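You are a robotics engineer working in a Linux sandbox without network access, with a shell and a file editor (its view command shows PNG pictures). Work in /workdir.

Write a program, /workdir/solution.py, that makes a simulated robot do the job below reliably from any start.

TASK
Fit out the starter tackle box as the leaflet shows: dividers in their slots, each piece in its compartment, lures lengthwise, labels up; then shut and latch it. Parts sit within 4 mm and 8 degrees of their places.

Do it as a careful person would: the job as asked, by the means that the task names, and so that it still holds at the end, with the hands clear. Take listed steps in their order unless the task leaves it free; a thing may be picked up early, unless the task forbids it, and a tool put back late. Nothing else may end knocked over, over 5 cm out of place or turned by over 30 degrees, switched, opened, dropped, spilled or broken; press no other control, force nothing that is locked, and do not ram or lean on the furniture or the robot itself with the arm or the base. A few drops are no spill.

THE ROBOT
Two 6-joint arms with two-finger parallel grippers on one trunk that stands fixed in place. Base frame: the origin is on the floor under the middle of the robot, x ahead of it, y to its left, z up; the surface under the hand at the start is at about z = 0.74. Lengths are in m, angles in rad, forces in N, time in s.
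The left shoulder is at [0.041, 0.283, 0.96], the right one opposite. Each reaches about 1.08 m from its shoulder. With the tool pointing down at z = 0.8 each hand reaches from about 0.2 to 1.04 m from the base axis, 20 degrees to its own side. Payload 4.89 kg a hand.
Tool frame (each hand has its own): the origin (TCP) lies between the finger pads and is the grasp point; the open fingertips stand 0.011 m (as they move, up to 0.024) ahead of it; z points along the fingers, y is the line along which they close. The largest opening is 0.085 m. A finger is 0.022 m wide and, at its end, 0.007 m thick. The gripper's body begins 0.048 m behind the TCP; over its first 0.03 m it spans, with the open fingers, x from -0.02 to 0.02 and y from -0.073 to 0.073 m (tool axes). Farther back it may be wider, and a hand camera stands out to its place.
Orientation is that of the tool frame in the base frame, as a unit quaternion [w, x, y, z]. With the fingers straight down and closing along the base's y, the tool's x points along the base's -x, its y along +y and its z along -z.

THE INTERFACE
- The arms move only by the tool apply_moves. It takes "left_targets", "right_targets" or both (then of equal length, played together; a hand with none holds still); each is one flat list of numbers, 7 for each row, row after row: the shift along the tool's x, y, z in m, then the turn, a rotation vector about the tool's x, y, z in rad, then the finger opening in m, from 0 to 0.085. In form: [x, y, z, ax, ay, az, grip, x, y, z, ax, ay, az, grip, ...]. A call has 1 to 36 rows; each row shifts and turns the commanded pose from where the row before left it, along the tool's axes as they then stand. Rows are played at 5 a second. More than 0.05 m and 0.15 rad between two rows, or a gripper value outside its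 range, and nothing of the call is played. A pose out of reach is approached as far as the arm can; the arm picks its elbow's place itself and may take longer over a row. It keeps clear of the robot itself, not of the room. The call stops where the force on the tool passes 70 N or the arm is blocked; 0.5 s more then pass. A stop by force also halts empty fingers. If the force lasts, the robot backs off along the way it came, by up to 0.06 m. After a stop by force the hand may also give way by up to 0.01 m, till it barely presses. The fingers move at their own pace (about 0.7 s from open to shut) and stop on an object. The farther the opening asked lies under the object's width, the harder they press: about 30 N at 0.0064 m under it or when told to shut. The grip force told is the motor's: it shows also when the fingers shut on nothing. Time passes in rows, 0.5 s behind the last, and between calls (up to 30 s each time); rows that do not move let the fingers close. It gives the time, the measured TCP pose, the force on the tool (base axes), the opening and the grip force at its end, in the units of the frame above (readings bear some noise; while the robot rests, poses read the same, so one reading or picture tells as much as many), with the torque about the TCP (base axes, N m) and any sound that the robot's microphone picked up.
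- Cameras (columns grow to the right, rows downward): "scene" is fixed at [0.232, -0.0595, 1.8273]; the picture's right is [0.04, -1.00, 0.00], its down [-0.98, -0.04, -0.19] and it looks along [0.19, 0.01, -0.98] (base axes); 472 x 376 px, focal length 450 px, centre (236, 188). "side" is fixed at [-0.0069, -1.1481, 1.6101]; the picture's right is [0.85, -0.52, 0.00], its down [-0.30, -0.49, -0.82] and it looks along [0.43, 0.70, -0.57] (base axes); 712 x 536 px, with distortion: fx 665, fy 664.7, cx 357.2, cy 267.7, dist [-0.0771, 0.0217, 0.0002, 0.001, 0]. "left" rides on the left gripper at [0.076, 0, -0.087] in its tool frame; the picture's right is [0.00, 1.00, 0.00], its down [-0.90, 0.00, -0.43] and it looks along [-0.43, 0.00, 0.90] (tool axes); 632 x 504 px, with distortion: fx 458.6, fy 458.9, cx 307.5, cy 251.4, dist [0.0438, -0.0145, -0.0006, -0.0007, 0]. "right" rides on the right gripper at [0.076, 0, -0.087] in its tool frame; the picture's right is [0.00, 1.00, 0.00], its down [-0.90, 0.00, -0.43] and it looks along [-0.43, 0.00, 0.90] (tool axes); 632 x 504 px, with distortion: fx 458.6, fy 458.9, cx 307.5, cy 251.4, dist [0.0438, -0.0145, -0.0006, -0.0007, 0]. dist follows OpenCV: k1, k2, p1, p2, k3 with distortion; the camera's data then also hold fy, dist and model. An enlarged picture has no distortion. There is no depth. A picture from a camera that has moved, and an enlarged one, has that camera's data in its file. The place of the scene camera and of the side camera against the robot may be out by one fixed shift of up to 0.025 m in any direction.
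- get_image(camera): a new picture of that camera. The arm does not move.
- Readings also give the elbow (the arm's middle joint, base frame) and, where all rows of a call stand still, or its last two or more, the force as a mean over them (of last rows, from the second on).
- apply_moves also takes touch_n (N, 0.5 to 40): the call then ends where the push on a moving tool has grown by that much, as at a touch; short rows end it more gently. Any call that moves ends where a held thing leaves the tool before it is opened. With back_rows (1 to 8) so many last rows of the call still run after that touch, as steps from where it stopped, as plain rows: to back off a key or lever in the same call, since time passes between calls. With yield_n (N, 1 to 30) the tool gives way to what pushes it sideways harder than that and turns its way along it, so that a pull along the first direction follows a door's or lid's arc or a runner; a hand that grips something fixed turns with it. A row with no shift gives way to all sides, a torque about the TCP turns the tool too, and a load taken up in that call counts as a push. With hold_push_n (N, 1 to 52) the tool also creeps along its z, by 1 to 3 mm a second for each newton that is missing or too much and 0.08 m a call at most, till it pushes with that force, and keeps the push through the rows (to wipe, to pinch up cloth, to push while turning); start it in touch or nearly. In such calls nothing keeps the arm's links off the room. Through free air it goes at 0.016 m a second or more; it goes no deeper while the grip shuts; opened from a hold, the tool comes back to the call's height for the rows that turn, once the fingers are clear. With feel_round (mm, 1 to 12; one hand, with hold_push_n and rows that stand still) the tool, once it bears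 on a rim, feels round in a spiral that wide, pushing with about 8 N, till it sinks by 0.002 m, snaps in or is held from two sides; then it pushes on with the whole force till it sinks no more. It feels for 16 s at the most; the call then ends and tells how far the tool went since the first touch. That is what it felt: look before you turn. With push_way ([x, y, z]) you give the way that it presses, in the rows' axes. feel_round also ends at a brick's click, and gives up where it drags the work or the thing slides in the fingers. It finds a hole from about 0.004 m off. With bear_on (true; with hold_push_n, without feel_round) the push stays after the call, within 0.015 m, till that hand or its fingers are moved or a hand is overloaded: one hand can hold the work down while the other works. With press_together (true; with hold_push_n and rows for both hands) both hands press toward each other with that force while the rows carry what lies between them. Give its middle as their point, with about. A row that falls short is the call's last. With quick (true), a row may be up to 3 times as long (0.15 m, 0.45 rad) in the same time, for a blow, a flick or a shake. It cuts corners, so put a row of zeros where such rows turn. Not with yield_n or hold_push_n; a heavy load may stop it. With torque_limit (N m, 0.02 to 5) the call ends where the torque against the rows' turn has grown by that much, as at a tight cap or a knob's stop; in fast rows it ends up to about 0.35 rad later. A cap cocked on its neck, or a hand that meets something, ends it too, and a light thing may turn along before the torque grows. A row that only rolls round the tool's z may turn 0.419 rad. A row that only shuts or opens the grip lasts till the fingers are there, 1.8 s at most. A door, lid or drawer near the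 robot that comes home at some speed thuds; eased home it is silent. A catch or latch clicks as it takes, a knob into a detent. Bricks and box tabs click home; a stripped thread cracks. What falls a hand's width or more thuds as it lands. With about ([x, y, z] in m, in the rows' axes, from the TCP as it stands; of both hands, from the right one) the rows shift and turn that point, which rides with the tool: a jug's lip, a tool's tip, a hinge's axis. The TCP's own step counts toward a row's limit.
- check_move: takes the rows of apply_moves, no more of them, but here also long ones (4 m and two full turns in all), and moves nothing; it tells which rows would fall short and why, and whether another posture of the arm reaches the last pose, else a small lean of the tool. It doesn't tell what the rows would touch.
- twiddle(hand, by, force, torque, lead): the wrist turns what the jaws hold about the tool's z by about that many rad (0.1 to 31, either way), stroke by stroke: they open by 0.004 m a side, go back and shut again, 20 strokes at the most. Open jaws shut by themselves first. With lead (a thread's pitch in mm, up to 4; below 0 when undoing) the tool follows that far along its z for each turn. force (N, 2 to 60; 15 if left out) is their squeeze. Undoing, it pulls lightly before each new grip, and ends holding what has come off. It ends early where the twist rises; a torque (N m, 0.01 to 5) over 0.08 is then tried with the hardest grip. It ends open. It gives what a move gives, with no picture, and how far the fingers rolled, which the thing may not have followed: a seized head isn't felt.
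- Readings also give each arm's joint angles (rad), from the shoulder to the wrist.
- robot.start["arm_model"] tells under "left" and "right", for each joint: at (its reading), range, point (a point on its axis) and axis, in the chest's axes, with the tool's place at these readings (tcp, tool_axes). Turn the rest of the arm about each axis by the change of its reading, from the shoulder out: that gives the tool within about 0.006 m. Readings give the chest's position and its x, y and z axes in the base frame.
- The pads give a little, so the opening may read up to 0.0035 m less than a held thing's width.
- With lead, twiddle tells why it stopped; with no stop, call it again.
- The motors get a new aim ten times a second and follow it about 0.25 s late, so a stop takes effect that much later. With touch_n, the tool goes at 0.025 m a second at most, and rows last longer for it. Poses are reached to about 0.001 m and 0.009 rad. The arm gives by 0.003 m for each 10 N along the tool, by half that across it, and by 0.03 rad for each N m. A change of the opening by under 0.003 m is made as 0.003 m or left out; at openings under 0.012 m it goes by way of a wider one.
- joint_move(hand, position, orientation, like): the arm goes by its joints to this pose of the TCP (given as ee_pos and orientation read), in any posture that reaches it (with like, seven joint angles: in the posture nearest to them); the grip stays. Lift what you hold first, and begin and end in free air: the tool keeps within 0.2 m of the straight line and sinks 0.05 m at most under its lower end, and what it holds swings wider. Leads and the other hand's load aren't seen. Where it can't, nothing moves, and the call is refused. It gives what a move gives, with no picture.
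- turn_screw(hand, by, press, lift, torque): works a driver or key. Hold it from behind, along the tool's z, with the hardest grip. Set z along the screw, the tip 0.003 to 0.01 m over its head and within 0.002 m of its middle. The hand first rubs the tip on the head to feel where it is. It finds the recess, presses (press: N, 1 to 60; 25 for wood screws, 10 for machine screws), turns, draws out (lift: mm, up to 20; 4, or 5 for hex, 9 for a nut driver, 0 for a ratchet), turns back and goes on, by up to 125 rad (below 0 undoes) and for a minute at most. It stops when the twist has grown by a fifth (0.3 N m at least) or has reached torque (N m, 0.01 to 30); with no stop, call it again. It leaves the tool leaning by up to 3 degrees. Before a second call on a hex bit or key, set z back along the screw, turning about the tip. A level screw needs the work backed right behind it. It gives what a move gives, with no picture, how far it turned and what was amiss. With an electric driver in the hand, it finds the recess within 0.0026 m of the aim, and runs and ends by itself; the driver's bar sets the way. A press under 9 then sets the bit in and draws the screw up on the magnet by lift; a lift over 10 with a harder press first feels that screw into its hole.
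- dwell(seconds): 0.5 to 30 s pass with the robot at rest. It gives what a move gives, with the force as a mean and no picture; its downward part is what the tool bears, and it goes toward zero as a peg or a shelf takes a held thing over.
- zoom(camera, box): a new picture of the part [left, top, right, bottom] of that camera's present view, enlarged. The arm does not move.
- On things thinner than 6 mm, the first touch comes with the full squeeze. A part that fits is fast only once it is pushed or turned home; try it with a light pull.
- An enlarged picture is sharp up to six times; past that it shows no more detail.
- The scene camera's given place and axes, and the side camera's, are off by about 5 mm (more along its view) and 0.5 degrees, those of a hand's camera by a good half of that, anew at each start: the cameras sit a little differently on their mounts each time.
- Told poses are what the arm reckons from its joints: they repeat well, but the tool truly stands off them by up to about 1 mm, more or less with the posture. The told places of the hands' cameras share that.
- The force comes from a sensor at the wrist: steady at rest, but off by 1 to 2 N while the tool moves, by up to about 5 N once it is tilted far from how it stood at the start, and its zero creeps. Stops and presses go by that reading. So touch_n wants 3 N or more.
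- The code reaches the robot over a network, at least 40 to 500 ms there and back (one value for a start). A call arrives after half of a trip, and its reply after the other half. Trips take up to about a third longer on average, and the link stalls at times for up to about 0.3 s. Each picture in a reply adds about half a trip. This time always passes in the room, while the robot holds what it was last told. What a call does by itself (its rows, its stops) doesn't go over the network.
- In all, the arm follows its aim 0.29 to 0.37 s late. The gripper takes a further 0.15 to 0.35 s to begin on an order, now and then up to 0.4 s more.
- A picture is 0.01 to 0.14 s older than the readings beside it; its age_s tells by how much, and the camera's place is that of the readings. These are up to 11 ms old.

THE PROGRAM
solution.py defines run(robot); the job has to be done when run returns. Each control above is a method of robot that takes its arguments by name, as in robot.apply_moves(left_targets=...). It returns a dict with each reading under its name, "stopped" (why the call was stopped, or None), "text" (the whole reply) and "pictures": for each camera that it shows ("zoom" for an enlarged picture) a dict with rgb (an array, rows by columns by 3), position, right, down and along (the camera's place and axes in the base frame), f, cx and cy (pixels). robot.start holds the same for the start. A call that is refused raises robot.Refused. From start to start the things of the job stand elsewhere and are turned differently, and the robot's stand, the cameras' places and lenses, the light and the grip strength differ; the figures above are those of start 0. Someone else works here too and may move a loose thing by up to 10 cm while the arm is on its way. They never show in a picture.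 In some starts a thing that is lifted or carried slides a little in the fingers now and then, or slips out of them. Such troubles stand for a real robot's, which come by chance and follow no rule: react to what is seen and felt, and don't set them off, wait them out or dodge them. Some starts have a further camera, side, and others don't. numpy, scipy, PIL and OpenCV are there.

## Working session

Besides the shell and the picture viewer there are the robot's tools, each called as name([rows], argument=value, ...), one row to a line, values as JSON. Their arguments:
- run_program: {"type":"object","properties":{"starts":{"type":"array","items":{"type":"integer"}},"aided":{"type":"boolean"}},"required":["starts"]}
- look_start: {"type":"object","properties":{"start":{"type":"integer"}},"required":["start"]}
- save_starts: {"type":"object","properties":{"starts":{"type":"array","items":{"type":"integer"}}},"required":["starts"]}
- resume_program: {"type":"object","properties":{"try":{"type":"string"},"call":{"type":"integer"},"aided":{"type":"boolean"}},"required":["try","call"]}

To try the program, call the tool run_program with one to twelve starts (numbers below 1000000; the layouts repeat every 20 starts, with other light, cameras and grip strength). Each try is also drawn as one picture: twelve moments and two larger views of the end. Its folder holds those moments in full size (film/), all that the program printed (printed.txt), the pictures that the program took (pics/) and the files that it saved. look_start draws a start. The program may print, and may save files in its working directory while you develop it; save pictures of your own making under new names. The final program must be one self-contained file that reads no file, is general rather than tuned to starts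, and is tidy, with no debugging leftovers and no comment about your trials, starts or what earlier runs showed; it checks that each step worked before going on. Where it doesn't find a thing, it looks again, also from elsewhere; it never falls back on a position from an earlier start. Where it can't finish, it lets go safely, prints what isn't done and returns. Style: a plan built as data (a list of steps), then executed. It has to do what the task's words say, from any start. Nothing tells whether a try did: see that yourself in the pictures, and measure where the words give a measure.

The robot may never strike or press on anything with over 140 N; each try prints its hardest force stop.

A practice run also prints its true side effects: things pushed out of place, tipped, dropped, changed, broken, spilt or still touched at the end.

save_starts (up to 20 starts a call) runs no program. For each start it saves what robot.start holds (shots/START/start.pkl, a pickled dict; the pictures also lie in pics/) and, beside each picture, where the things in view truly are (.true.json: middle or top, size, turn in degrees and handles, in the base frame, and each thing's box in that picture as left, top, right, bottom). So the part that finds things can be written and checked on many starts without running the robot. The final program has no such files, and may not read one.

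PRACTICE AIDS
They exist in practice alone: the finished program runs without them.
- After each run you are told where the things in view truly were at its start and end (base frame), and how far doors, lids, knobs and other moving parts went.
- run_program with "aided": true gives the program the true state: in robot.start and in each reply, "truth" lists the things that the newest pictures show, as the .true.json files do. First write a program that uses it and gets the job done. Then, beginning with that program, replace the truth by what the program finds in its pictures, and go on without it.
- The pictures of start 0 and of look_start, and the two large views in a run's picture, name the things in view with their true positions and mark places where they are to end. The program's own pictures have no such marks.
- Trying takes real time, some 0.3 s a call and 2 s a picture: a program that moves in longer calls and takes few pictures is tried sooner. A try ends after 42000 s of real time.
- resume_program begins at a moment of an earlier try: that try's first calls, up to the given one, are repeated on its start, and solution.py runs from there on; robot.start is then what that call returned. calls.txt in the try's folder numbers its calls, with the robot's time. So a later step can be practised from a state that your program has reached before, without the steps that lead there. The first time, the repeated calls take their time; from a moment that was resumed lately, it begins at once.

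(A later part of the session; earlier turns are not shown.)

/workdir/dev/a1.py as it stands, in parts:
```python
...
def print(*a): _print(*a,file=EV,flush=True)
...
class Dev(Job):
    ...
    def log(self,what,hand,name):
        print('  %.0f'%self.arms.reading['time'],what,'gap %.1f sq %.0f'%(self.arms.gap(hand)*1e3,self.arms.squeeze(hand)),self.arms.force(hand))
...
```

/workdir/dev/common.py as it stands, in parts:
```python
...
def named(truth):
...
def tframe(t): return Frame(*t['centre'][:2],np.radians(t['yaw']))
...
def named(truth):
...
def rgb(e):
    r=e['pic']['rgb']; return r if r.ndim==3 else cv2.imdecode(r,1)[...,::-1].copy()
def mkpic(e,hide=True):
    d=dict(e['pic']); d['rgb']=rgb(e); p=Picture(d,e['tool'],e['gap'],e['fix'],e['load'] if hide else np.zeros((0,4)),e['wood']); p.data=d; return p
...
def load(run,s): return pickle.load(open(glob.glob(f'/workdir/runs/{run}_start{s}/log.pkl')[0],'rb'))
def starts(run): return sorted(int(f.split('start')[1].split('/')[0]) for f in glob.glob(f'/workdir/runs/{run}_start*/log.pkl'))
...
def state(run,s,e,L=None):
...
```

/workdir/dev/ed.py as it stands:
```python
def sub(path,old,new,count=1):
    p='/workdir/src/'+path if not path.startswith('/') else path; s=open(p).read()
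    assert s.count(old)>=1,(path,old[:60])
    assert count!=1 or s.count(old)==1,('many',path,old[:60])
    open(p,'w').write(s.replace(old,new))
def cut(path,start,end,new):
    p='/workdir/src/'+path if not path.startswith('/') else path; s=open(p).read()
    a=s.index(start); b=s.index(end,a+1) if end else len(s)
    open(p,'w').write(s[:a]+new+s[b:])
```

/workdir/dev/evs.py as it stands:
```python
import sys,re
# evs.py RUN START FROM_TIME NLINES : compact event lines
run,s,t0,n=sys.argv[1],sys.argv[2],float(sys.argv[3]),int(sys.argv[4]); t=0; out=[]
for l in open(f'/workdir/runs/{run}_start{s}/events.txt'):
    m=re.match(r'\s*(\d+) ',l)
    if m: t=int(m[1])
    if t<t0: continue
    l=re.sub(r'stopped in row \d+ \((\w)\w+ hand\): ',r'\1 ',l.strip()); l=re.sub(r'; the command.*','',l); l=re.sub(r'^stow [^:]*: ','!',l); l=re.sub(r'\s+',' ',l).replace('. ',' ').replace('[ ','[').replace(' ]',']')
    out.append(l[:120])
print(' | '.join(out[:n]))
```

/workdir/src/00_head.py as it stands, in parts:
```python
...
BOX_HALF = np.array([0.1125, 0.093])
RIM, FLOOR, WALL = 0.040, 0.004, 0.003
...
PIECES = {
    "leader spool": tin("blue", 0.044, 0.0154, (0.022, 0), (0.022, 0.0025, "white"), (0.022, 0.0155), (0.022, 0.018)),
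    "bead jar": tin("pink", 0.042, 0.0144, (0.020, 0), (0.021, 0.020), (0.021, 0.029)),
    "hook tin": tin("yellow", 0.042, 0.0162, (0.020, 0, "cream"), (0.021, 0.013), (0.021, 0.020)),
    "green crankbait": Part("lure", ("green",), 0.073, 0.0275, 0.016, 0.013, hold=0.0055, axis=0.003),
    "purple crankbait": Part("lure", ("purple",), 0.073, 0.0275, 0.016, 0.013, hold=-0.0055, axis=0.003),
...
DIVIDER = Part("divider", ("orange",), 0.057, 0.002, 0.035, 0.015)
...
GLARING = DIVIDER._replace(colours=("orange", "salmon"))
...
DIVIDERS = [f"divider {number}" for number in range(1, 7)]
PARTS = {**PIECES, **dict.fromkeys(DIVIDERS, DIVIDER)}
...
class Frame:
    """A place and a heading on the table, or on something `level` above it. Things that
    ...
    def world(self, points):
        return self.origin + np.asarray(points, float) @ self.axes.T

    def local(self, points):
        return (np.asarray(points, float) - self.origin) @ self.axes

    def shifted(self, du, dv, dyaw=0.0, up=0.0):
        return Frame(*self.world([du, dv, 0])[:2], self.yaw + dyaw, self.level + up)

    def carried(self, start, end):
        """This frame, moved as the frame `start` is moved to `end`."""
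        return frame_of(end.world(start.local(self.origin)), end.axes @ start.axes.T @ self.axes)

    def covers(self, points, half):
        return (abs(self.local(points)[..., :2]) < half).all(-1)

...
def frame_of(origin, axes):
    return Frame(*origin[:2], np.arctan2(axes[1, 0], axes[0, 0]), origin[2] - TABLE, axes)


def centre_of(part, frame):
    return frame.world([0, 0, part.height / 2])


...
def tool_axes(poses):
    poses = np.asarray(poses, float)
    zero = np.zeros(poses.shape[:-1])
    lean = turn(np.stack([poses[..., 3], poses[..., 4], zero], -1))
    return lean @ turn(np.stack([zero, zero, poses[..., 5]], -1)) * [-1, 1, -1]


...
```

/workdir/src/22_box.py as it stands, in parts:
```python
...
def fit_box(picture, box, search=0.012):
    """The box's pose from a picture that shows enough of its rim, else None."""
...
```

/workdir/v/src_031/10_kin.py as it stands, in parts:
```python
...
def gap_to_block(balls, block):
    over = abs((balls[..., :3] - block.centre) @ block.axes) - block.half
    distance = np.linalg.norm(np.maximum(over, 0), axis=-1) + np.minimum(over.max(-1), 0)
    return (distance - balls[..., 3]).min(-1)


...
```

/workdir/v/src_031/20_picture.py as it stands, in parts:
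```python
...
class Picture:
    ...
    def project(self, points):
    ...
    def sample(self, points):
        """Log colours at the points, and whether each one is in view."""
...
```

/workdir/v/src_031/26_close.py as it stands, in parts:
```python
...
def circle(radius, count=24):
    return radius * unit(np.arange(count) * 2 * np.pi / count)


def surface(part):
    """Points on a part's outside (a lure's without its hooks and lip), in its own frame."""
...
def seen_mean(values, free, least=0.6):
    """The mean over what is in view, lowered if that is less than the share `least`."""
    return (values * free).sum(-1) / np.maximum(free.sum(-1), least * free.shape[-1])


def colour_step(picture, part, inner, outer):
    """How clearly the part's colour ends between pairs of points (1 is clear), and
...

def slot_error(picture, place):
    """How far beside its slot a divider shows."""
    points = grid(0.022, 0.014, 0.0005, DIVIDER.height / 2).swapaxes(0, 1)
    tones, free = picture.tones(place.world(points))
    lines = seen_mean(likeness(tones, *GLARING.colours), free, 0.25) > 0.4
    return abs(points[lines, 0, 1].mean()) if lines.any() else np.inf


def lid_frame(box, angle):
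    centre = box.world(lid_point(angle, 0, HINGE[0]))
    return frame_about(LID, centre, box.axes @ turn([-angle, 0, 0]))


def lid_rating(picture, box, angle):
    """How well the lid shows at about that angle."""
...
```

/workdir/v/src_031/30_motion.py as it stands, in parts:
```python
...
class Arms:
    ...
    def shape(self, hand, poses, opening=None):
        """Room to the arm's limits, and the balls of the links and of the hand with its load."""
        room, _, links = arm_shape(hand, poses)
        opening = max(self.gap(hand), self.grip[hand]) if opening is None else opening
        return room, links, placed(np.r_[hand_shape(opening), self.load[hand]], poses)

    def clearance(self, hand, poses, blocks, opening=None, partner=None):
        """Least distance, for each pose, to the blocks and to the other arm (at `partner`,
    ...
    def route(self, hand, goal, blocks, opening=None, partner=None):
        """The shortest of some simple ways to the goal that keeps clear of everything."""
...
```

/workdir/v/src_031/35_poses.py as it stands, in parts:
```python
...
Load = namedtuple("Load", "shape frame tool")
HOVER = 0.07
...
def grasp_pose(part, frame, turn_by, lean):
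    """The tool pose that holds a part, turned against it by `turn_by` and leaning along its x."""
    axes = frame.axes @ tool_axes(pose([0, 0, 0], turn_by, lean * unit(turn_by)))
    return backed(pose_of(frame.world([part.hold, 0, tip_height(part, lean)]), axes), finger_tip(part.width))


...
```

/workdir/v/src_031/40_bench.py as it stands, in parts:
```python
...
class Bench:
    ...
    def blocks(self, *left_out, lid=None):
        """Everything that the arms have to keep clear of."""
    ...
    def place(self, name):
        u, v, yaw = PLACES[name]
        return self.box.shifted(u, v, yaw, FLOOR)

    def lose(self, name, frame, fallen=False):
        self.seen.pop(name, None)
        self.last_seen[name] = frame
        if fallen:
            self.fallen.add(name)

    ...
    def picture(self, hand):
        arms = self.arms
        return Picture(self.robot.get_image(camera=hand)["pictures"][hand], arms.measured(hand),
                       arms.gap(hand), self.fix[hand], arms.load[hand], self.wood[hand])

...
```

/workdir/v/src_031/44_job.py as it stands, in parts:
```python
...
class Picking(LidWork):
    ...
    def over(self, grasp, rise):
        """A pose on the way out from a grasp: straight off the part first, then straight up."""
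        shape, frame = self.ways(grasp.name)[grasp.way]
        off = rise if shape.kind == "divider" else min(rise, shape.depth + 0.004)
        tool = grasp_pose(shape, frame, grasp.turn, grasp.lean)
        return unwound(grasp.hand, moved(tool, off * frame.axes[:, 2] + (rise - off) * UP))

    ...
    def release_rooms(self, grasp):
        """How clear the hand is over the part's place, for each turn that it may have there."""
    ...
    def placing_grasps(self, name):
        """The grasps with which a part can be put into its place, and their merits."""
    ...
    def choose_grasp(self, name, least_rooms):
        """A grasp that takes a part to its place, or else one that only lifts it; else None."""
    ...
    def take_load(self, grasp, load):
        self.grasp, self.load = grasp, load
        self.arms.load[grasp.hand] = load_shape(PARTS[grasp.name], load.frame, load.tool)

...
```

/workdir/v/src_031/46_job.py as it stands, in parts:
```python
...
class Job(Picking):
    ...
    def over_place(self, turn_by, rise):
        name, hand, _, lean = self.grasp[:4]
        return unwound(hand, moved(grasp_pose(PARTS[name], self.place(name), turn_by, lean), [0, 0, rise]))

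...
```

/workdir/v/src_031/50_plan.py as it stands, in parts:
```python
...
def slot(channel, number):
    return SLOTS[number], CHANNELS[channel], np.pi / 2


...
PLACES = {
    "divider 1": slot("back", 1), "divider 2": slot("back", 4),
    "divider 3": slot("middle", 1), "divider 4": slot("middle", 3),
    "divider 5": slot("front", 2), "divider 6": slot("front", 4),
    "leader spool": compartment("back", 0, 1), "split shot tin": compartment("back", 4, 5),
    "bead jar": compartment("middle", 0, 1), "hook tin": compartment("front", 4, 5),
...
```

View /workdir/v/o.png

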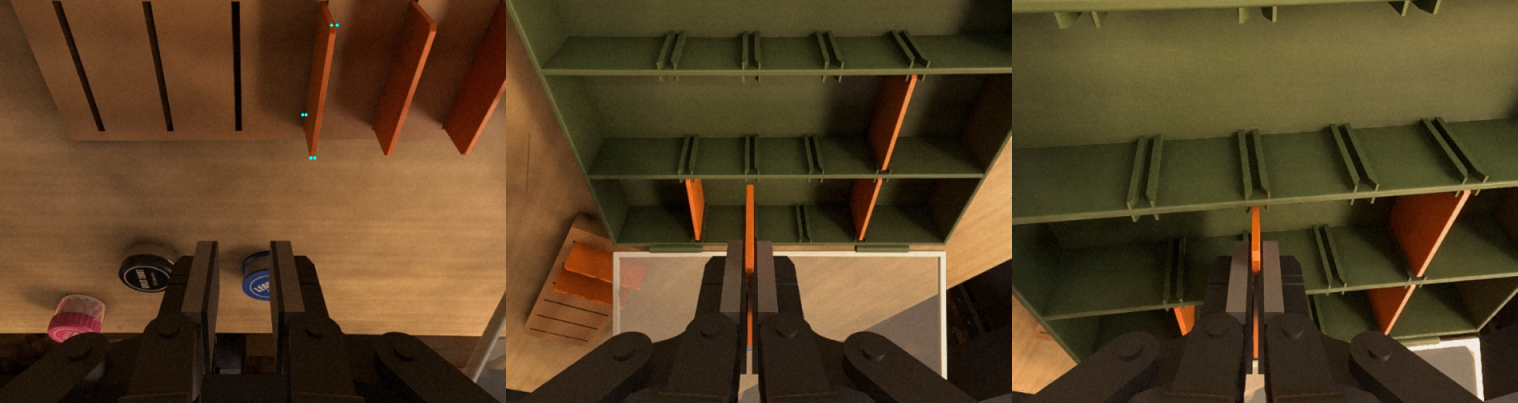

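```bash
cd /workdir; cat > dev/t_inhand2.py <<'E'
exec(open('/workdir/dev/common.py').read())
rows=[]
for run in ('022','024','030','031'):
    for s in starts(run):
        for e in load(run,s):
            if e['name']=='check_box' and len(e['load']) and e['part'] in PARTS:
                D=[t for t in e['truth'] if np.linalg.norm(t['centre']-e['tool'][:3])<.04 and 'box' not in t['name']]
                if not D: continue
                t=D[0]; ax=tool_axes(e['tool']); exp=e['load'][:,:3].mean(0)
                d=((t['centre']-e['tool'][:3])@ax-exp)*1e3; lean=round(float(np.hypot(*e['tool'][3:5])),2)
                if (lean>.1 and (e['part'] in DIVIDERS or np.linalg.norm(d)>3)) or (e['part'] in PIECES and np.hypot(*d[:2])>3): rows.append('%s %d %d %s %s l%.2f %s w%s t%d'%(run,s,e['time'],e['hand'][0],e['part'][:7],lean,d.round(0).astype(int),(ax@d).round(0).astype(int),t['tilt']))
print(' | '.join(rows))
E
python dev/t_inhand2.py | cut -c1-6000; grep -n "" runs/031_start236/calls.txt | awk -F'[ :]+' '{print}' | grep -n " 18[0-9]\.\| 19[0-9]\." | cut -c1-220 | head
```

```text
024 200 511 r popper l0.00 [3 1 1] w[ 2  2 -1] t0 | 024 201 144 l divider l0.15 [-1  0  1] w[ 0  1 -1] t0 | 024 201 750 r popper l0.01 [3 0 0] w[-3  0  0] t0 | 024 202 1023 r popper l0.00 [4 2 0] w[ 2 -3  0] t0 | 024 205 970 r popper l0.00 [5 0 0] w[-5  1  0] t37 | 024 207 180 l divider l0.15 [1 0 0] w[-1  0  1] t0 | 024 207 596 r popper l0.00 [ 4 -2 -1] w[-4  2  1] t1 | 030 221 127 l divider l0.15 [ 1 -1 -1] w[ 1 -1  1] t0 | 030 225 791 l sinker l0.01 [3 0 0] w[-1 -3  0] t0 | 030 225 831 l sinker l0.00 [4 0 0] w[ 0 -4  0] t0 | 030 225 870 l sinker l0.01 [ 3  1 -1] w[-2 -3  1] t0 | 030 225 910 l sinker l0.01 [ 3  1 -1] w[-2 -3  1] t0 | 030 225 950 l sinker l0.01 [ 4  0 -1] w[-1 -4  1] t0 | 030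 225 1068 l sinker l0.01 [3 2 0] w[-3 -3  0] t0 | 030 225 1109 l sinker l0.01 [2 2 0] w[-2 -2  0] t1 | 030 225 1188 l sinker l0.01 [ 3  2 -1] w[-2 -2  1] t0 | 030 225 1345 l sinker l0.01 [ 3  0 -1] w[-1 -3  1] t0 | 030 225 1385 l sinker l0.01 [ 4  1 -1] w[-1 -4  1] t0 | 030 225 1425 l sinker l0.01 [ 3  1 -1] w[-1 -3  1] t0 | 030 225 1504 l sinker l0.00 [ 3 -2  0] w[ 2 -3  0] t1 | 030 227 175 l divider l0.35 [0 1 0] w[ 0  1 -1] t0 | 031 230 926 r divider l0.15 [ 0 -1  0] w[1 0 0] t0 | 031 230 955 r divider l0.15 [ 0 -1  0] w[ 1 -1  0] t0 | 031 234 1090 l divider l0.15 [-1  1  1] w[-1  1 -1] t1 | 031 235 455 l divider l0.15 [0 1 0] w[-1  0  0] t0 | 031 236 195 r divider l0.35 [-7  1  3] w[-5  6 -1] t0 | 031 236 217 r divider l0.35 [-8  1  1] w[-5  6  1] t7 | 031 236 230 r divider l0.35 [-8  1  1] w[-5  6  2] t7 | 031 236 295 l divider l0.15 [0 0 0] w[0 0 0] t0 | 031 236 330 l divider l0.16 [1 0 0] w[-1  1  0] t1 | 031 236 527 r popper l0.01 [3 1 0] w[-3 -2  0] t1 | 031 239 2145 l popper l0.01 [3 2 1] w[-2  3 -1] t140 | 031 239 2156 l popper l0.01 [3 2 1] w[-2  3 -1] t140 | 031 239 2200 l popper l0.01 [6 3 1] w[-4  5 -1] t138 | 031 239 2211 l popper l0.01 [5 3 1] w[-3  5 -1] t138 | 031 239 2256 l popper l0.01 [4 1 1] w[-3  2 -1] t141 | 031 239 2268 l popper l0.01 [3 1 1] w[-2  2 -1] t140 | 031 239 2312 l popper l0.01 [4 3 1] w[-2  4 -1] t139
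103:103:103 182.4 s apply_moves
104:104:104 182.5 s get_image
105:105:105 184.3 s apply_moves
106:106:106 186.0 s apply_moves
107:107:107 187.5 s apply_moves
108:108:108 189.0 s apply_moves
109:109:109 190.5 s apply_moves
110:110:110 195.6 s apply_moves
111:111:111 195.7 s get_image
112:112:112 197.5 s apply_moves
```

```bash
cd /workdir; cat > dev/t_div2.py <<'E'
exec(open('/workdir/dev/common.py').read())
L=load('031',236)
for e in L:
    if 130<=e['time']<=280 and e['name'] in('aim_at','check_box'): print('%.0f'%e['time'],e['name'],[(t['centre']*1e3).round().astype(int).tolist() for t in e['truth'] if t['name']=='divider' ][-3:], (e['tool'][:3]*1e3).round())
E
python dev/t_div2.py; sed -n 108,125p runs/031_start236/calls.txt | tr '\n' ';'; ls runs/031_start236/film
```

```text
108 189.0 s apply_moves;109 190.5 s apply_moves;110 195.6 s apply_moves;111 195.7 s get_image;112 197.5 s apply_moves;113 199.8 s apply_moves;114 213.1 s apply_moves;115 214.2 s apply_moves;116 215.5 s apply_moves;117 217.1 s apply_moves;118 217.1 s get_image;119 219.1 s apply_moves;120 219.2 s get_image;121 221.4 s apply_moves;122 221.4 s get_image;123 223.5 s apply_moves;124 223.5 s get_image;125 226.2 s apply_moves;00_0s.png
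01_42s.png
02_102s.png
03_148s.png
04_258s.png
05_368s.png
06_569s.png
07_783s.png
08_965s.png
09_1131s.png
10_1395s.png
11_1596s.pngTraceback (most recent call last):
  File "/workdir/dev/t_div2.py", line 4, in <module>
    if 130<=e['time']<=280 and e['name'] in('aim_at','check_box'): print('%.0f'%e['time'],e['name'],[(t['centre']*1e3).round().astype(int).tolist() for t in e['truth'] if t['name']=='divider' ][-3:], (e['tool'][:3]*1e3).round())
                                                                                                      ~~~~~~~~~~~^~~~
TypeError: can't multiply sequence by non-int of type 'float'
```

```bash
cd /workdir; sed -i "s/(t\['centre'\]\*1e3)/(np.array(t['centre'])*1e3)/" dev/t_div2.py; python dev/t_div2.py; python - <<'E'
import pickle
L=pickle.load(open('/workdir/runs/031_start236/log.pkl','rb'))
print([t for t in L[0]['truth'] if t['name']=='divider'][0]); print([t['name'] for t in L[0]['truth']])
E
```

```text
132 check_box [[584, 177, 762], [585, 143, 762], [586, 109, 762]] [566.   5. 877.]
148 aim_at [[584, 177, 762], [585, 143, 762], [586, 109, 762]] [554. 239. 854.]
160 check_box [[584, 177, 762], [585, 143, 762], [586, 109, 762]] [ 510. -108.  882.]
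171 check_box [[584, 177, 762], [585, 143, 762], [586, 109, 762]] [ 510. -106.  877.]
182 aim_at [[584, 177, 762], [585, 143, 762], [586, 109, 762]] [560. 208. 856.]
196 check_box [[566, -58, 856], [585, 142, 762], [586, 108, 762]] [575. -70. 880.]
217 check_box [[567, -58, 858], [585, 142, 762], [586, 108, 762]] [576. -71. 880.]
231 check_box [[567, -58, 858], [585, 142, 762], [586, 108, 762]] [577. -71. 880.]
265 check_box [[565, -69, 784], [585, 142, 762], [586, 108, 762]] [576. -83. 892.]
{'name': 'divider', 'centre': [0.581, 0.28, 0.762], 'size': [0.002, 0.057, 0.035], 'yaw': -88.0, 'tilt': 0, 'foot_top_z': [0.745, 0.78]}
['starter tackle box', 'divider', 'divider', 'divider', 'divider', 'divider', 'divider', 'leader spool', 'popper', 'split shot tin', 'bead jar', 'bobber', 'crankbait', 'crankbait', 'cannonball sinker', 'hook tin']
```

```bash
cd /workdir; cat > dev/t_div3.py <<'E'
exec(open('/workdir/dev/common.py').read())
L=load('031',236)
for e in L:
    if 170<=e['time']<=200: print('%.0f'%e['time'],e['name'],e['seen']['divider 5'][0]*1e3)
# all rack aims: error along the length after the fit, from the next entry's 'seen' of the neighbour
for run in ('030','031'):
  for s in starts(run):
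    L=load(run,s)
    for e,n in zip(L,L[1:]):
        if e['name']=='aim_at' and e['part'] in DIVIDERS[:5] and 'divider 6' in n['seen'] and e['time']<600:
            f=frame_of(*e['seen'][e['part']]); f6=frame_of(*e['seen']['divider 6']); g6=frame_of(*n['seen']['divider 6'])
            if f.level>.006 or f.level<.004: continue
            g=f.carried(f6,g6); c=centre_of(DIVIDER,g); t=min([t for t in e['truth'] if t['name']=='divider'],key=lambda t:np.linalg.norm(t['centre']-c))
            err=(c-t['centre'])@g.axes*1e3; px=mkpic(e).project(f.world(surface(DIVIDER)))
            if abs(err[0])>1.6 or px[:,1].min()<20: print(s,e['part'],'lean %.2f'%np.hypot(*e['tool'][3:5]),err,'rows',px[:,1].min().round(),px[:,1].max().round())
E
python dev/t_div3.py
```

```text
171 check_box [583.57 143.87 745.  ]
182 aim_at [583.57 143.87 745.  ]
196 check_box [593.2  143.64 745.  ]
220 divider 1 lean 0.00 [ 1.79 -0.1   0.5 ] rows 84.0 246.0
223 divider 1 lean 0.00 [-1.78 -0.08 -0.5 ] rows 76.0 237.0
225 divider 1 lean 0.00 [ 2.03 -0.67  0.5 ] rows 86.0 248.0
226 divider 3 lean 0.00 [ 8.83 -0.35 -6.5 ] rows 77.0 242.0
227 divider 4 lean 0.00 [-1.73 -1.44  0.5 ] rows 82.0 246.0
234 divider 4 lean 0.00 [-1.78 -0.68  0.5 ] rows 66.0 234.0
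236 divider 4 lean 0.35 [7.2  0.15 0.5 ] rows -5.0 201.0
239 divider 2 lean 0.00 [ 1.78 -1.76  0.5 ] rows 85.0 246.0
239 divider 3 lean 0.01 [ 1.62 -1.09  0.5 ] rows 91.0 253.0
```

```bash
cd /workdir; cat > dev/t_route.py <<'E'
exec(open('/workdir/dev/common.py').read())
L=load('031',231); e=[e for e in L if e['name']=='aim_at' and 160<e['time']<170][0]
job=state('031',231,e,L); name='divider 3'; g=job.choose_grasp(name,(0.004,)); print(g)
hand=g.hand; job.arms.aim[hand]=job.over(g,HOVER); job.arms.grip[hand]=0.
job.arms.gap=lambda h: .002 if h==hand else .085
fr=job.seen[name]; job.lose(name,fr); job.take_load(g,Load(DIVIDER,fr,job.over(g,0) if False else grasp_pose(DIVIDER,fr,g.turn,g.lean)))
rooms=job.release_rooms(g); print(rooms)
for t in rooms:
    goal=job.over_place(t,RIM+.006-FLOOR+.052); print(goal,job.arms.aim[hand],job.arms.clearance(hand,goal,job.blocks()),job.arms.route(hand,goal,job.blocks()) is not None)
    r,links,tool=job.arms.shape(hand,goal[None]); balls=np.concatenate([links,tool],1)
    print(r,[(b.name,round(float(gap_to_block(balls,b)[0]),3)) for b in job.blocks() if gap_to_block(balls,b)[0]<.03])
print([(round(m,3),g.hand,round(g.turn,1),g.lean) for m,g in job.placing_grasps(name)])
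E
python dev/t_route.py; sed -n 110,164p src/35_poses.py
```

```text
Grasp(name='divider 3', hand='left', turn=0, lean=0, way=0, fork=None, lid=np.float64(2.3736477827122884))
{0: 0.02, 3.141592653589793: np.float64(-0.20309851769674117)}
[ 0.69  0.01  0.88  0.    0.   -0.31] [ 0.72  0.29  0.86  0.    0.   -0.15] [0.06] True
[0.65] []
[ 0.69  0.01  0.88  0.    0.   -3.45] [ 0.72  0.29  0.86  0.    0.   -0.15] [-0.2] False
[-0.1] []
[(0.02, 'left', 0, 0), (0.02, 'left', 3.1, 0), (0.009, 'left', 0, 0.15), (0.009, 'left', 3.1, 0.15), (0.009, 'left', 0, -0.15), (0.009, 'left', 3.1, -0.15), (-0.005, 'left', 0, 0.35), (-0.005, 'left', 3.1, 0.35), (-0.005, 'left', 0, -0.35), (-0.005, 'left', 3.1, -0.35), (0.02, 'right', 0, 0), (0.02, 'right', 3.1, 0), (0.009, 'right', 0, 0.15), (0.009, 'right', 3.1, 0.15), (0.009, 'right', 0, -0.15), (0.009, 'right', 3.1, -0.15), (-0.005, 'right', 0, 0.35), (-0.005, 'right', 3.1, 0.35), (-0.005, 'right', 0, -0.35), (-0.005, 'right', 3.1, -0.35)]
def fingertip_pose(point, yaw, lean):
    """The pose in which the lowest edge of the shut fingers is at a point's height."""
    return backed(pose(point + [0, 0, 0.011 * abs(lean)], yaw, lean * unit(yaw)), finger_tip(0))


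def summit(part, frame):
    """The middle of what is highest on a part."""
    points = frame.world(surface(part))
    top = points[:, 2].max()
    return np.r_[points[points[:, 2] > top - 0.002, :2].mean(0), top]


def footprint(name):
    return np.array([PARTS[name].length, PARTS[name].width]) / 2


def part_block(name, frame):
    half = footprint(name)
    return upright_block(name, frame, [*-half, 0], [*half, PARTS[name].height])


def fork_track(box, fork, angles):
    """Poses and openings that keep a tab of the lid loosely between the fingers. The
    opening changes in jerks, so it stays the same while the lid comes home."""
    poses, openings = [], []
    for angle in angles:
        lean = np.clip(angle - np.pi / 2, fork.low, fork.high)
        slant, widest = (min(abs(value - np.pi / 2 - lean), 1.0) for value in (angle, angle * (angle > 0.35)))
        openings.append(max(0.016, 0.014 * np.tan(widest) + 0.003 / np.cos(widest) + 0.004))
        tab = lid_point(angle, fork.side * TAB_U, TAB_LENGTH - 0.005 / np.cos(slant) - 0.004 * np.sin(slant))
        tool = pose(box.world(tab), box.yaw + fork.flip * np.pi, lean * unit(box.yaw + np.pi / 2))
        poses.append(backed(tool, finger_tip(openings[-1]) - 0.007))
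    poses = np.array(poses)
    poses[:, 5] = unwound(fork.hand, poses[0])[5]
    return poses, np.array(openings)


def flap_track(box, hand, u, quarter):
    """Poses in which the shut fingers roll the latch's flap from open to upright."""
    angles = np.radians(np.arange(10, 91, 5))
    cos, sin = np.cos(angles), np.sin(angles)
    outmost = np.maximum(0.032 * cos + 0.0015 * sin, 0.029 * cos + 0.0075 * sin)
    heights = np.minimum(LATCH_HINGE[1] + 0.032 * sin - 0.0135, 0.034) + finger_tip(0)
    poses = np.array([pose(box.world([u, LATCH_HINGE[0] - out - 0.0125, z]), box.yaw + quarter * np.pi / 2)
                      for out, z in zip(outmost, heights)])
    poses[:, 5] = unwound(hand, poses[0])[5]
    return poses


def backing_pose(box, hand, flip):
    """The open fingers stand behind the box's back wall."""
    point = box.world([0, BOX_HALF[1] + 0.012, 0.022 + finger_tip(0.07)])
    return unwound(hand, pose(point, box.yaw + np.pi / 2 + flip * np.pi))
```

```bash
cd /workdir; grep -m2 "seen\|Error" runs/031_start231/events.txt; grep -n -A6 -m1 "cannot take" runs/031_start231/events.txt | cut -c1-150; cat > dev/t_route2.py <<'E'
exec(open('/workdir/dev/common.py').read())
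L=load('031',231)
for e in L:
    if 130<e['time']<215: print('%.0f'%e['time'],e['name'],e['hand'],e['tool'].round(2),len(e['load']),np.round(e['box'],3),len(e['seen']),e['lid'],named(e['truth'])['box']['centre'])
E
python dev/t_route2.py; grep -n "def unwound" -A10 src/10_kin.py
```

```text
  seen 15 rack [717. 271.] bar None
23:stow divider 3: the left hand cannot take the divider 3 to its place
24-  197 pick left divider 0 lean 0  room 20.0
25-  213 set aside
26-  237 all divider 3 [0.7 0.4 0.4] tilt 1 true 0 box [-187.9 -163.5   17.4] divider
27-stow divider 3: the left hand cannot take the divider 3 to its place
28-  237 pick left divider 0 lean 0  room 20.0
29-  253 set aside
135 check_box left [ 0.71 -0.12  0.88 -0.   -0.   -0.32] 7 [ 0.67 -0.05 -1.89] 14 2.3736477827122884 [0.67, -0.045, 0.76]
146 check_box left [ 0.71 -0.11  0.88 -0.    0.   -0.31] 0 [ 0.67 -0.04 -1.88] 15 2.3736477827122884 [0.67, -0.044, 0.76]
156 aim_at left [ 0.76  0.31  0.86 -0.    0.   -0.17] 0 [ 0.67 -0.04 -1.88] 15 2.3736477827122884 [0.67, -0.045, 0.76]
165 aim_at left [ 0.75  0.31  0.86 -0.    0.   -0.15] 0 [ 0.67 -0.04 -1.88] 15 2.3736477827122884 [0.67, -0.045, 0.76]
182 examine_all_round left [ 0.53  0.16  0.86  0.07 -0.14  0.52] 0 [ 0.67 -0.04 -1.88] 14 2.3736477827122884 [0.67, -0.045, 0.76]
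186 examine_all_round left [0.6  0.14 0.86 0.13 0.08 2.09] 0 [ 0.67 -0.04 -1.88] 14 2.3736477827122884 [0.67, -0.045, 0.76]
193 examine_all_round left [ 0.61  0.21  0.86 -0.08  0.13 -2.62] 0 [ 0.67 -0.04 -1.88] 14 2.3736477827122884 [0.67, -0.045, 0.76]
197 examine_all_round left [ 0.55  0.23  0.86 -0.13 -0.08 -1.05] 0 [ 0.67 -0.04 -1.88] 14 2.3736477827122884 [0.67, -0.045, 0.76]
205 aim_at left [ 0.6   0.21  0.85  0.02  0.01 -0.  ] 0 [ 0.67 -0.04 -1.88] 15 2.3736477827122884 [0.67, -0.045, 0.76]
87:def unwound(hand, tool):
88-    """The same pose with its yaw counted so that the wrist need not pass its stop."""
89-    flip = mirror(hand)[1]
90-    roll = arm_shape(hand, tool[None])[1][0]
91-    heading = flip * (np.arctan2(flip * tool[1] - BASE[1], tool[0] - BASE[0]) - 0.25 - roll)
92-    return np.r_[tool[:5], heading + wrap(tool[5] - heading)]
93-
94-
95-def looking_at(point, distance, yaw, pitch=0.0):
96-    """The pose that aims the hand's camera at a point, `pitch` off the vertical."""
97-    tool = pose([0, 0, 0], yaw, (CAMERA_PITCH - pitch) * unit(yaw))
```

```bash
cd /workdir; python dev/evs.py 031 231 80 6; cat > /tmp/e.py <<'E'
exec(open('/workdir/dev/ed.py').read())
cut('26_close.py','def slot_error','def lid_frame','''def slot_error(picture, place):
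    """How far from where it belongs a divider's top edge shows, at the worse of its ends."""
    side = np.copysign(DIVIDER.width / 2, -place.local(picture.position)[1])
    edge = place.world([[along, side, DIVIDER.height] for along in np.linspace(-0.023, 0.023, 16)])
    outward = np.cross(place.axes[:, 0], edge - picture.position)
    outward /= np.linalg.norm(outward, axis=1, keepdims=True) * np.sign(side)
    offsets = np.arange(-0.008, 0.008, 0.0002)
    probes = edge + offsets[:, None, None] * outward
    step, free = colour_step(picture, GLARING, probes - 0.0006 * outward, probes + 0.0006 * outward)
    halves = seen_mean(step.reshape(-1, 2, 8), free.reshape(-1, 2, 8), 0.5)
    return abs(offsets[halves.argmax(0)]).max() if halves.max(0).min() > 0.25 else np.inf


''')
E
python /tmp/e.py; cat > dev/t_slot.py <<'E'
exec(open('/workdir/dev/common.py').read())
from multiprocessing import Pool
cv2.setNumThreads(1)
def one(a):
    run,s=a; out=[]
    for e in load(run,s):
        T=named(e['truth'])
        if e['name'] not in('check_box','look_at_box','examine_upright','examine_all_round') or 'box' not in T or not e['lid'] or e['time']>1000 or (s==233 and e['time']>740): continue
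        B=tframe(T['box'])
        if not B.covers(e['tool'][:3],BOX_HALF+.08): continue
        p=mkpic(e); box=fit_box(p,B,.004)
        if box is None: continue
        for n in DIVIDERS:
            u,v,yaw=PLACES[n]; pl=box.shifted(u,v,yaw,FLOOR); top=pl.world([[-.023,0,.035],[0,0,.035],[.023,0,.035]])
            if not p.sample(top)[1].all(): continue
            D=[t for t in e['truth'] if t['name']=='divider']; c=centre_of(DIVIDER,pl); d=min([np.linalg.norm(t['centre']-c) for t in D],default=1)
            l=pl.local(p.position)-[0,0,.035]
            out.append((s,e['time'],int(n[-1]),np.degrees(np.arctan2(abs(l[1]),l[2])),d*1e3,slot_error(p,pl)*1e3,np.linalg.norm(l)))
    return out
if __name__=='__main__':
    R=np.array(sum(Pool(2).map(one,[('031',s) for s in starts('031')]+[('030',s) for s in (220,221,223,226)]),[])); np.save('/workdir/v/slot.npy',R)
    for lo,hi in ((0,3),(3,10),(10,20),(20,30),(30,60)):
        m=(R[:,3]>=lo)&(R[:,3]<hi); g=m&(R[:,4]<2.2); a=m&(R[:,4]>40); b=m&(R[:,4]>4)&(R[:,4]<40)
        print(lo,hi,'seated',g.sum(),np.percentile(np.minimum(R[g,5],99),[50,90,97,99]),'>1.5:',(R[g,5]>1.5).sum(),'absent',a.sum(),(R[a,5]<1.5).sum(),'off',b.sum(),(R[b,5]<1.5).sum())
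E
OMP_NUM_THREADS=1 python dev/t_slot.py
```

```text
86 STOP l the held thing left the tool | !the divider 1 has slipped out | 107 all divider 1 [0.1 0.6 2.2] tilt 2 true 0 box [-55.7 60.4 24.2] divider | 120 touch -0.2 | 121 > stow divider 2 | 121 pick left divider 0 lean 0 room 14.0
0 3 seated 312 [1.6 2.2 2.6 2.8] >1.5: 182 absent 24 0 off 1 1
3 10 seated 614 [1.6 3.6 4.2 5. ] >1.5: 336 absent 16 0 off 4 2
10 20 seated 702 [1.6  3.2  3.79 7.  ] >1.5: 375 absent 74 0 off 21 0
20 30 seated 433 [1.4  2.2  2.61 3.54] >1.5: 169 absent 106 0 off 13 0
30 60 seated 232 [1.4 2.2 2.6 2.8] >1.5: 105 absent 68 0 off 1 0
```

```bash
cd /workdir; cat > dev/t_slot2.py <<'E'
exec(open('/workdir/dev/common.py').read())
ims=[]
for s,k in ((232,3),(234,8),(235,14),(237,5)):
    e=[e for e in load('031',s) if e['name']=='examine_upright' and e['time']>500][k]; p=mkpic(e); box=fit_box(p,Frame(*e['box']),.004)
    if box is None: continue
    for n in DIVIDERS:
        u,v,yaw=PLACES[n]; pl=box.shifted(u,v,yaw,FLOOR)
        if not p.sample(pl.world([[-.023,0,.035],[0,0,.035],[.023,0,.035]]))[1].all(): continue
        im=rgb(e)[...,::-1].copy(); c=p.project(pl.world([0,0,.03])).astype(int); Z=4
        M=np.array([[Z,0,-Z*c[0]+190+1.5],[0,Z,-Z*c[1]+190+1.5]],float); im=cv2.warpAffine(im,M,(380,380),flags=cv2.INTER_CUBIC)
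        for px in p.project(pl.world([[a,y,.035] for a in(-.023,0,.023) for y in(-.001,.001)])): cv2.circle(im,tuple((M@np.r_[px,1]).round().astype(int).tolist()),2,(255,255,0),-1)
        cv2.putText(im,'%.1f'%(slot_error(p,pl)*1e3),(5,25),0,.8,(255,255,255),2); ims.append(im)
ims=ims[:8]; cv2.imwrite('/workdir/v/o.png',np.vstack([np.hstack(ims[:4]),np.hstack(ims[4:8])]))
E
python dev/t_slot2.py
```

```text
(no output)
```

View /workdir/v/o.png

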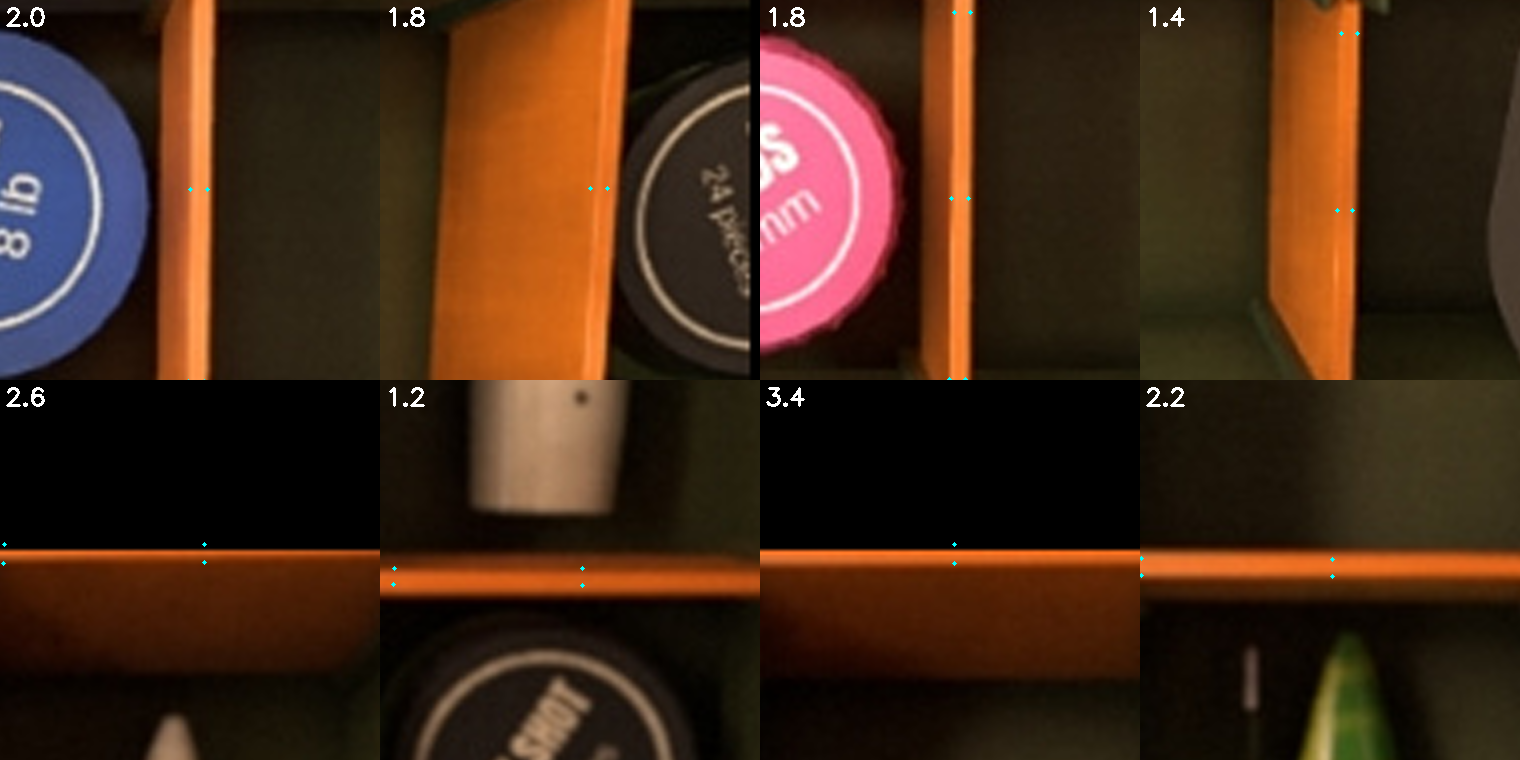

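```bash
cd /workdir; cat > /tmp/e.py <<'E'
exec(open('/workdir/dev/ed.py').read())
cut('26_close.py','    probes = edge + offsets[:, None, None] * outward\n    step, free = colour_step(picture, GLARING','def lid_frame','''    logs, free = picture.sample(edge + offsets[:, None, None] * outward)
    orange = np.exp(logs - picture.table) @ [1, -1, 0]
    fading = -ndimage.gaussian_filter1d(orange, 2, axis=0, order=1)
    halves = seen_mean(fading.reshape(-1, 2, 8), free.reshape(-1, 2, 8), 0.5)
    return abs(offsets[halves.argmax(0)]).max() if halves.max(0).min() > 0.015 else np.inf


''')
E
python /tmp/e.py; sed -i 's/>1\.5/>1.8/g; s/<1\.5/<1.8/g' dev/t_slot.py; OMP_NUM_THREADS=1 python dev/t_slot.py; python - <<'E'
import numpy as np
np.set_printoptions(precision=1,suppress=True,linewidth=170)
R=np.load('/workdir/v/slot.npy'); g=(R[:,4]<2.2)&(R[:,5]>1.8)&(R[:,3]>20); print(R[g][:14].tolist().__repr__()[:0],R[g][:14,:6]); b=(R[:,4]>3)&(R[:,4]<40)&(R[:,3]>20); print(R[b][:16,:6])
E
```

```text
0 3 seated 312 [0.6 1.  1.2 1.6] >1.8: 1 absent 24 0 off 1 1
3 10 seated 614 [0.6 1.  1.4 1.6] >1.8: 1 absent 16 0 off 4 2
10 20 seated 702 [0.8 1.2 1.6 1.6] >1.8: 2 absent 74 0 off 21 0
20 30 seated 433 [ 0.8   1.4  10.49 99.  ] >1.8: 18 absent 106 0 off 13 0
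30 60 seated 232 [ 0.8  1.4  1.6 99. ] >1.8: 6 absent 68 0 off 1 0
 [[232.  668.7   3.   31.4   1.2   inf]
 [232.  826.4   3.   28.2   1.4   inf]
 [232.  830.7   1.   22.8   0.8   1.8]
 [232.  830.7   3.   22.8   1.1   inf]
 [234.  732.5   1.   22.7   1.7   inf]
 [234.  732.5   3.   22.7   0.6   inf]
 [234.  736.9   3.   28.3   0.5   inf]
 [234.  759.4   3.   33.4   0.5   inf]
 [234.  956.6   3.   30.7   1.3   inf]
 [234.  969.7   3.   29.2   0.8   6.8]
 [234.  977.6   3.   29.6   0.8   inf]
 [234.  977.6   5.   20.9   0.5   inf]
 [236.  584.    3.   28.2   0.8   inf]
 [237.  507.    1.   22.1   1.3   inf]]
[[236.  389.1   4.   24.2  14.6   inf]
 [236.  452.    4.   28.6  14.7   inf]
 [236.  467.2   4.   29.2  14.6   inf]
 [236.  664.5   4.   30.5  14.5   inf]
 [236.  694.5   4.   24.8  14.6   inf]
 [236.  724.5   4.   26.5  14.6   inf]
 [236.  741.4   4.   26.   14.6   inf]
 [236.  747.5   4.   26.4  14.6   inf]
 [236.  766.2   4.   26.6  14.6   inf]
 [236.  783.    4.   26.3  14.6   inf]
 [236.  789.3   4.   26.1  14.6   inf]
 [236.  808.    4.   26.5  14.6   inf]
 [236.  824.7   4.   26.3  14.6   inf]
 [236.  843.5   4.   26.5  14.6   inf]]
```

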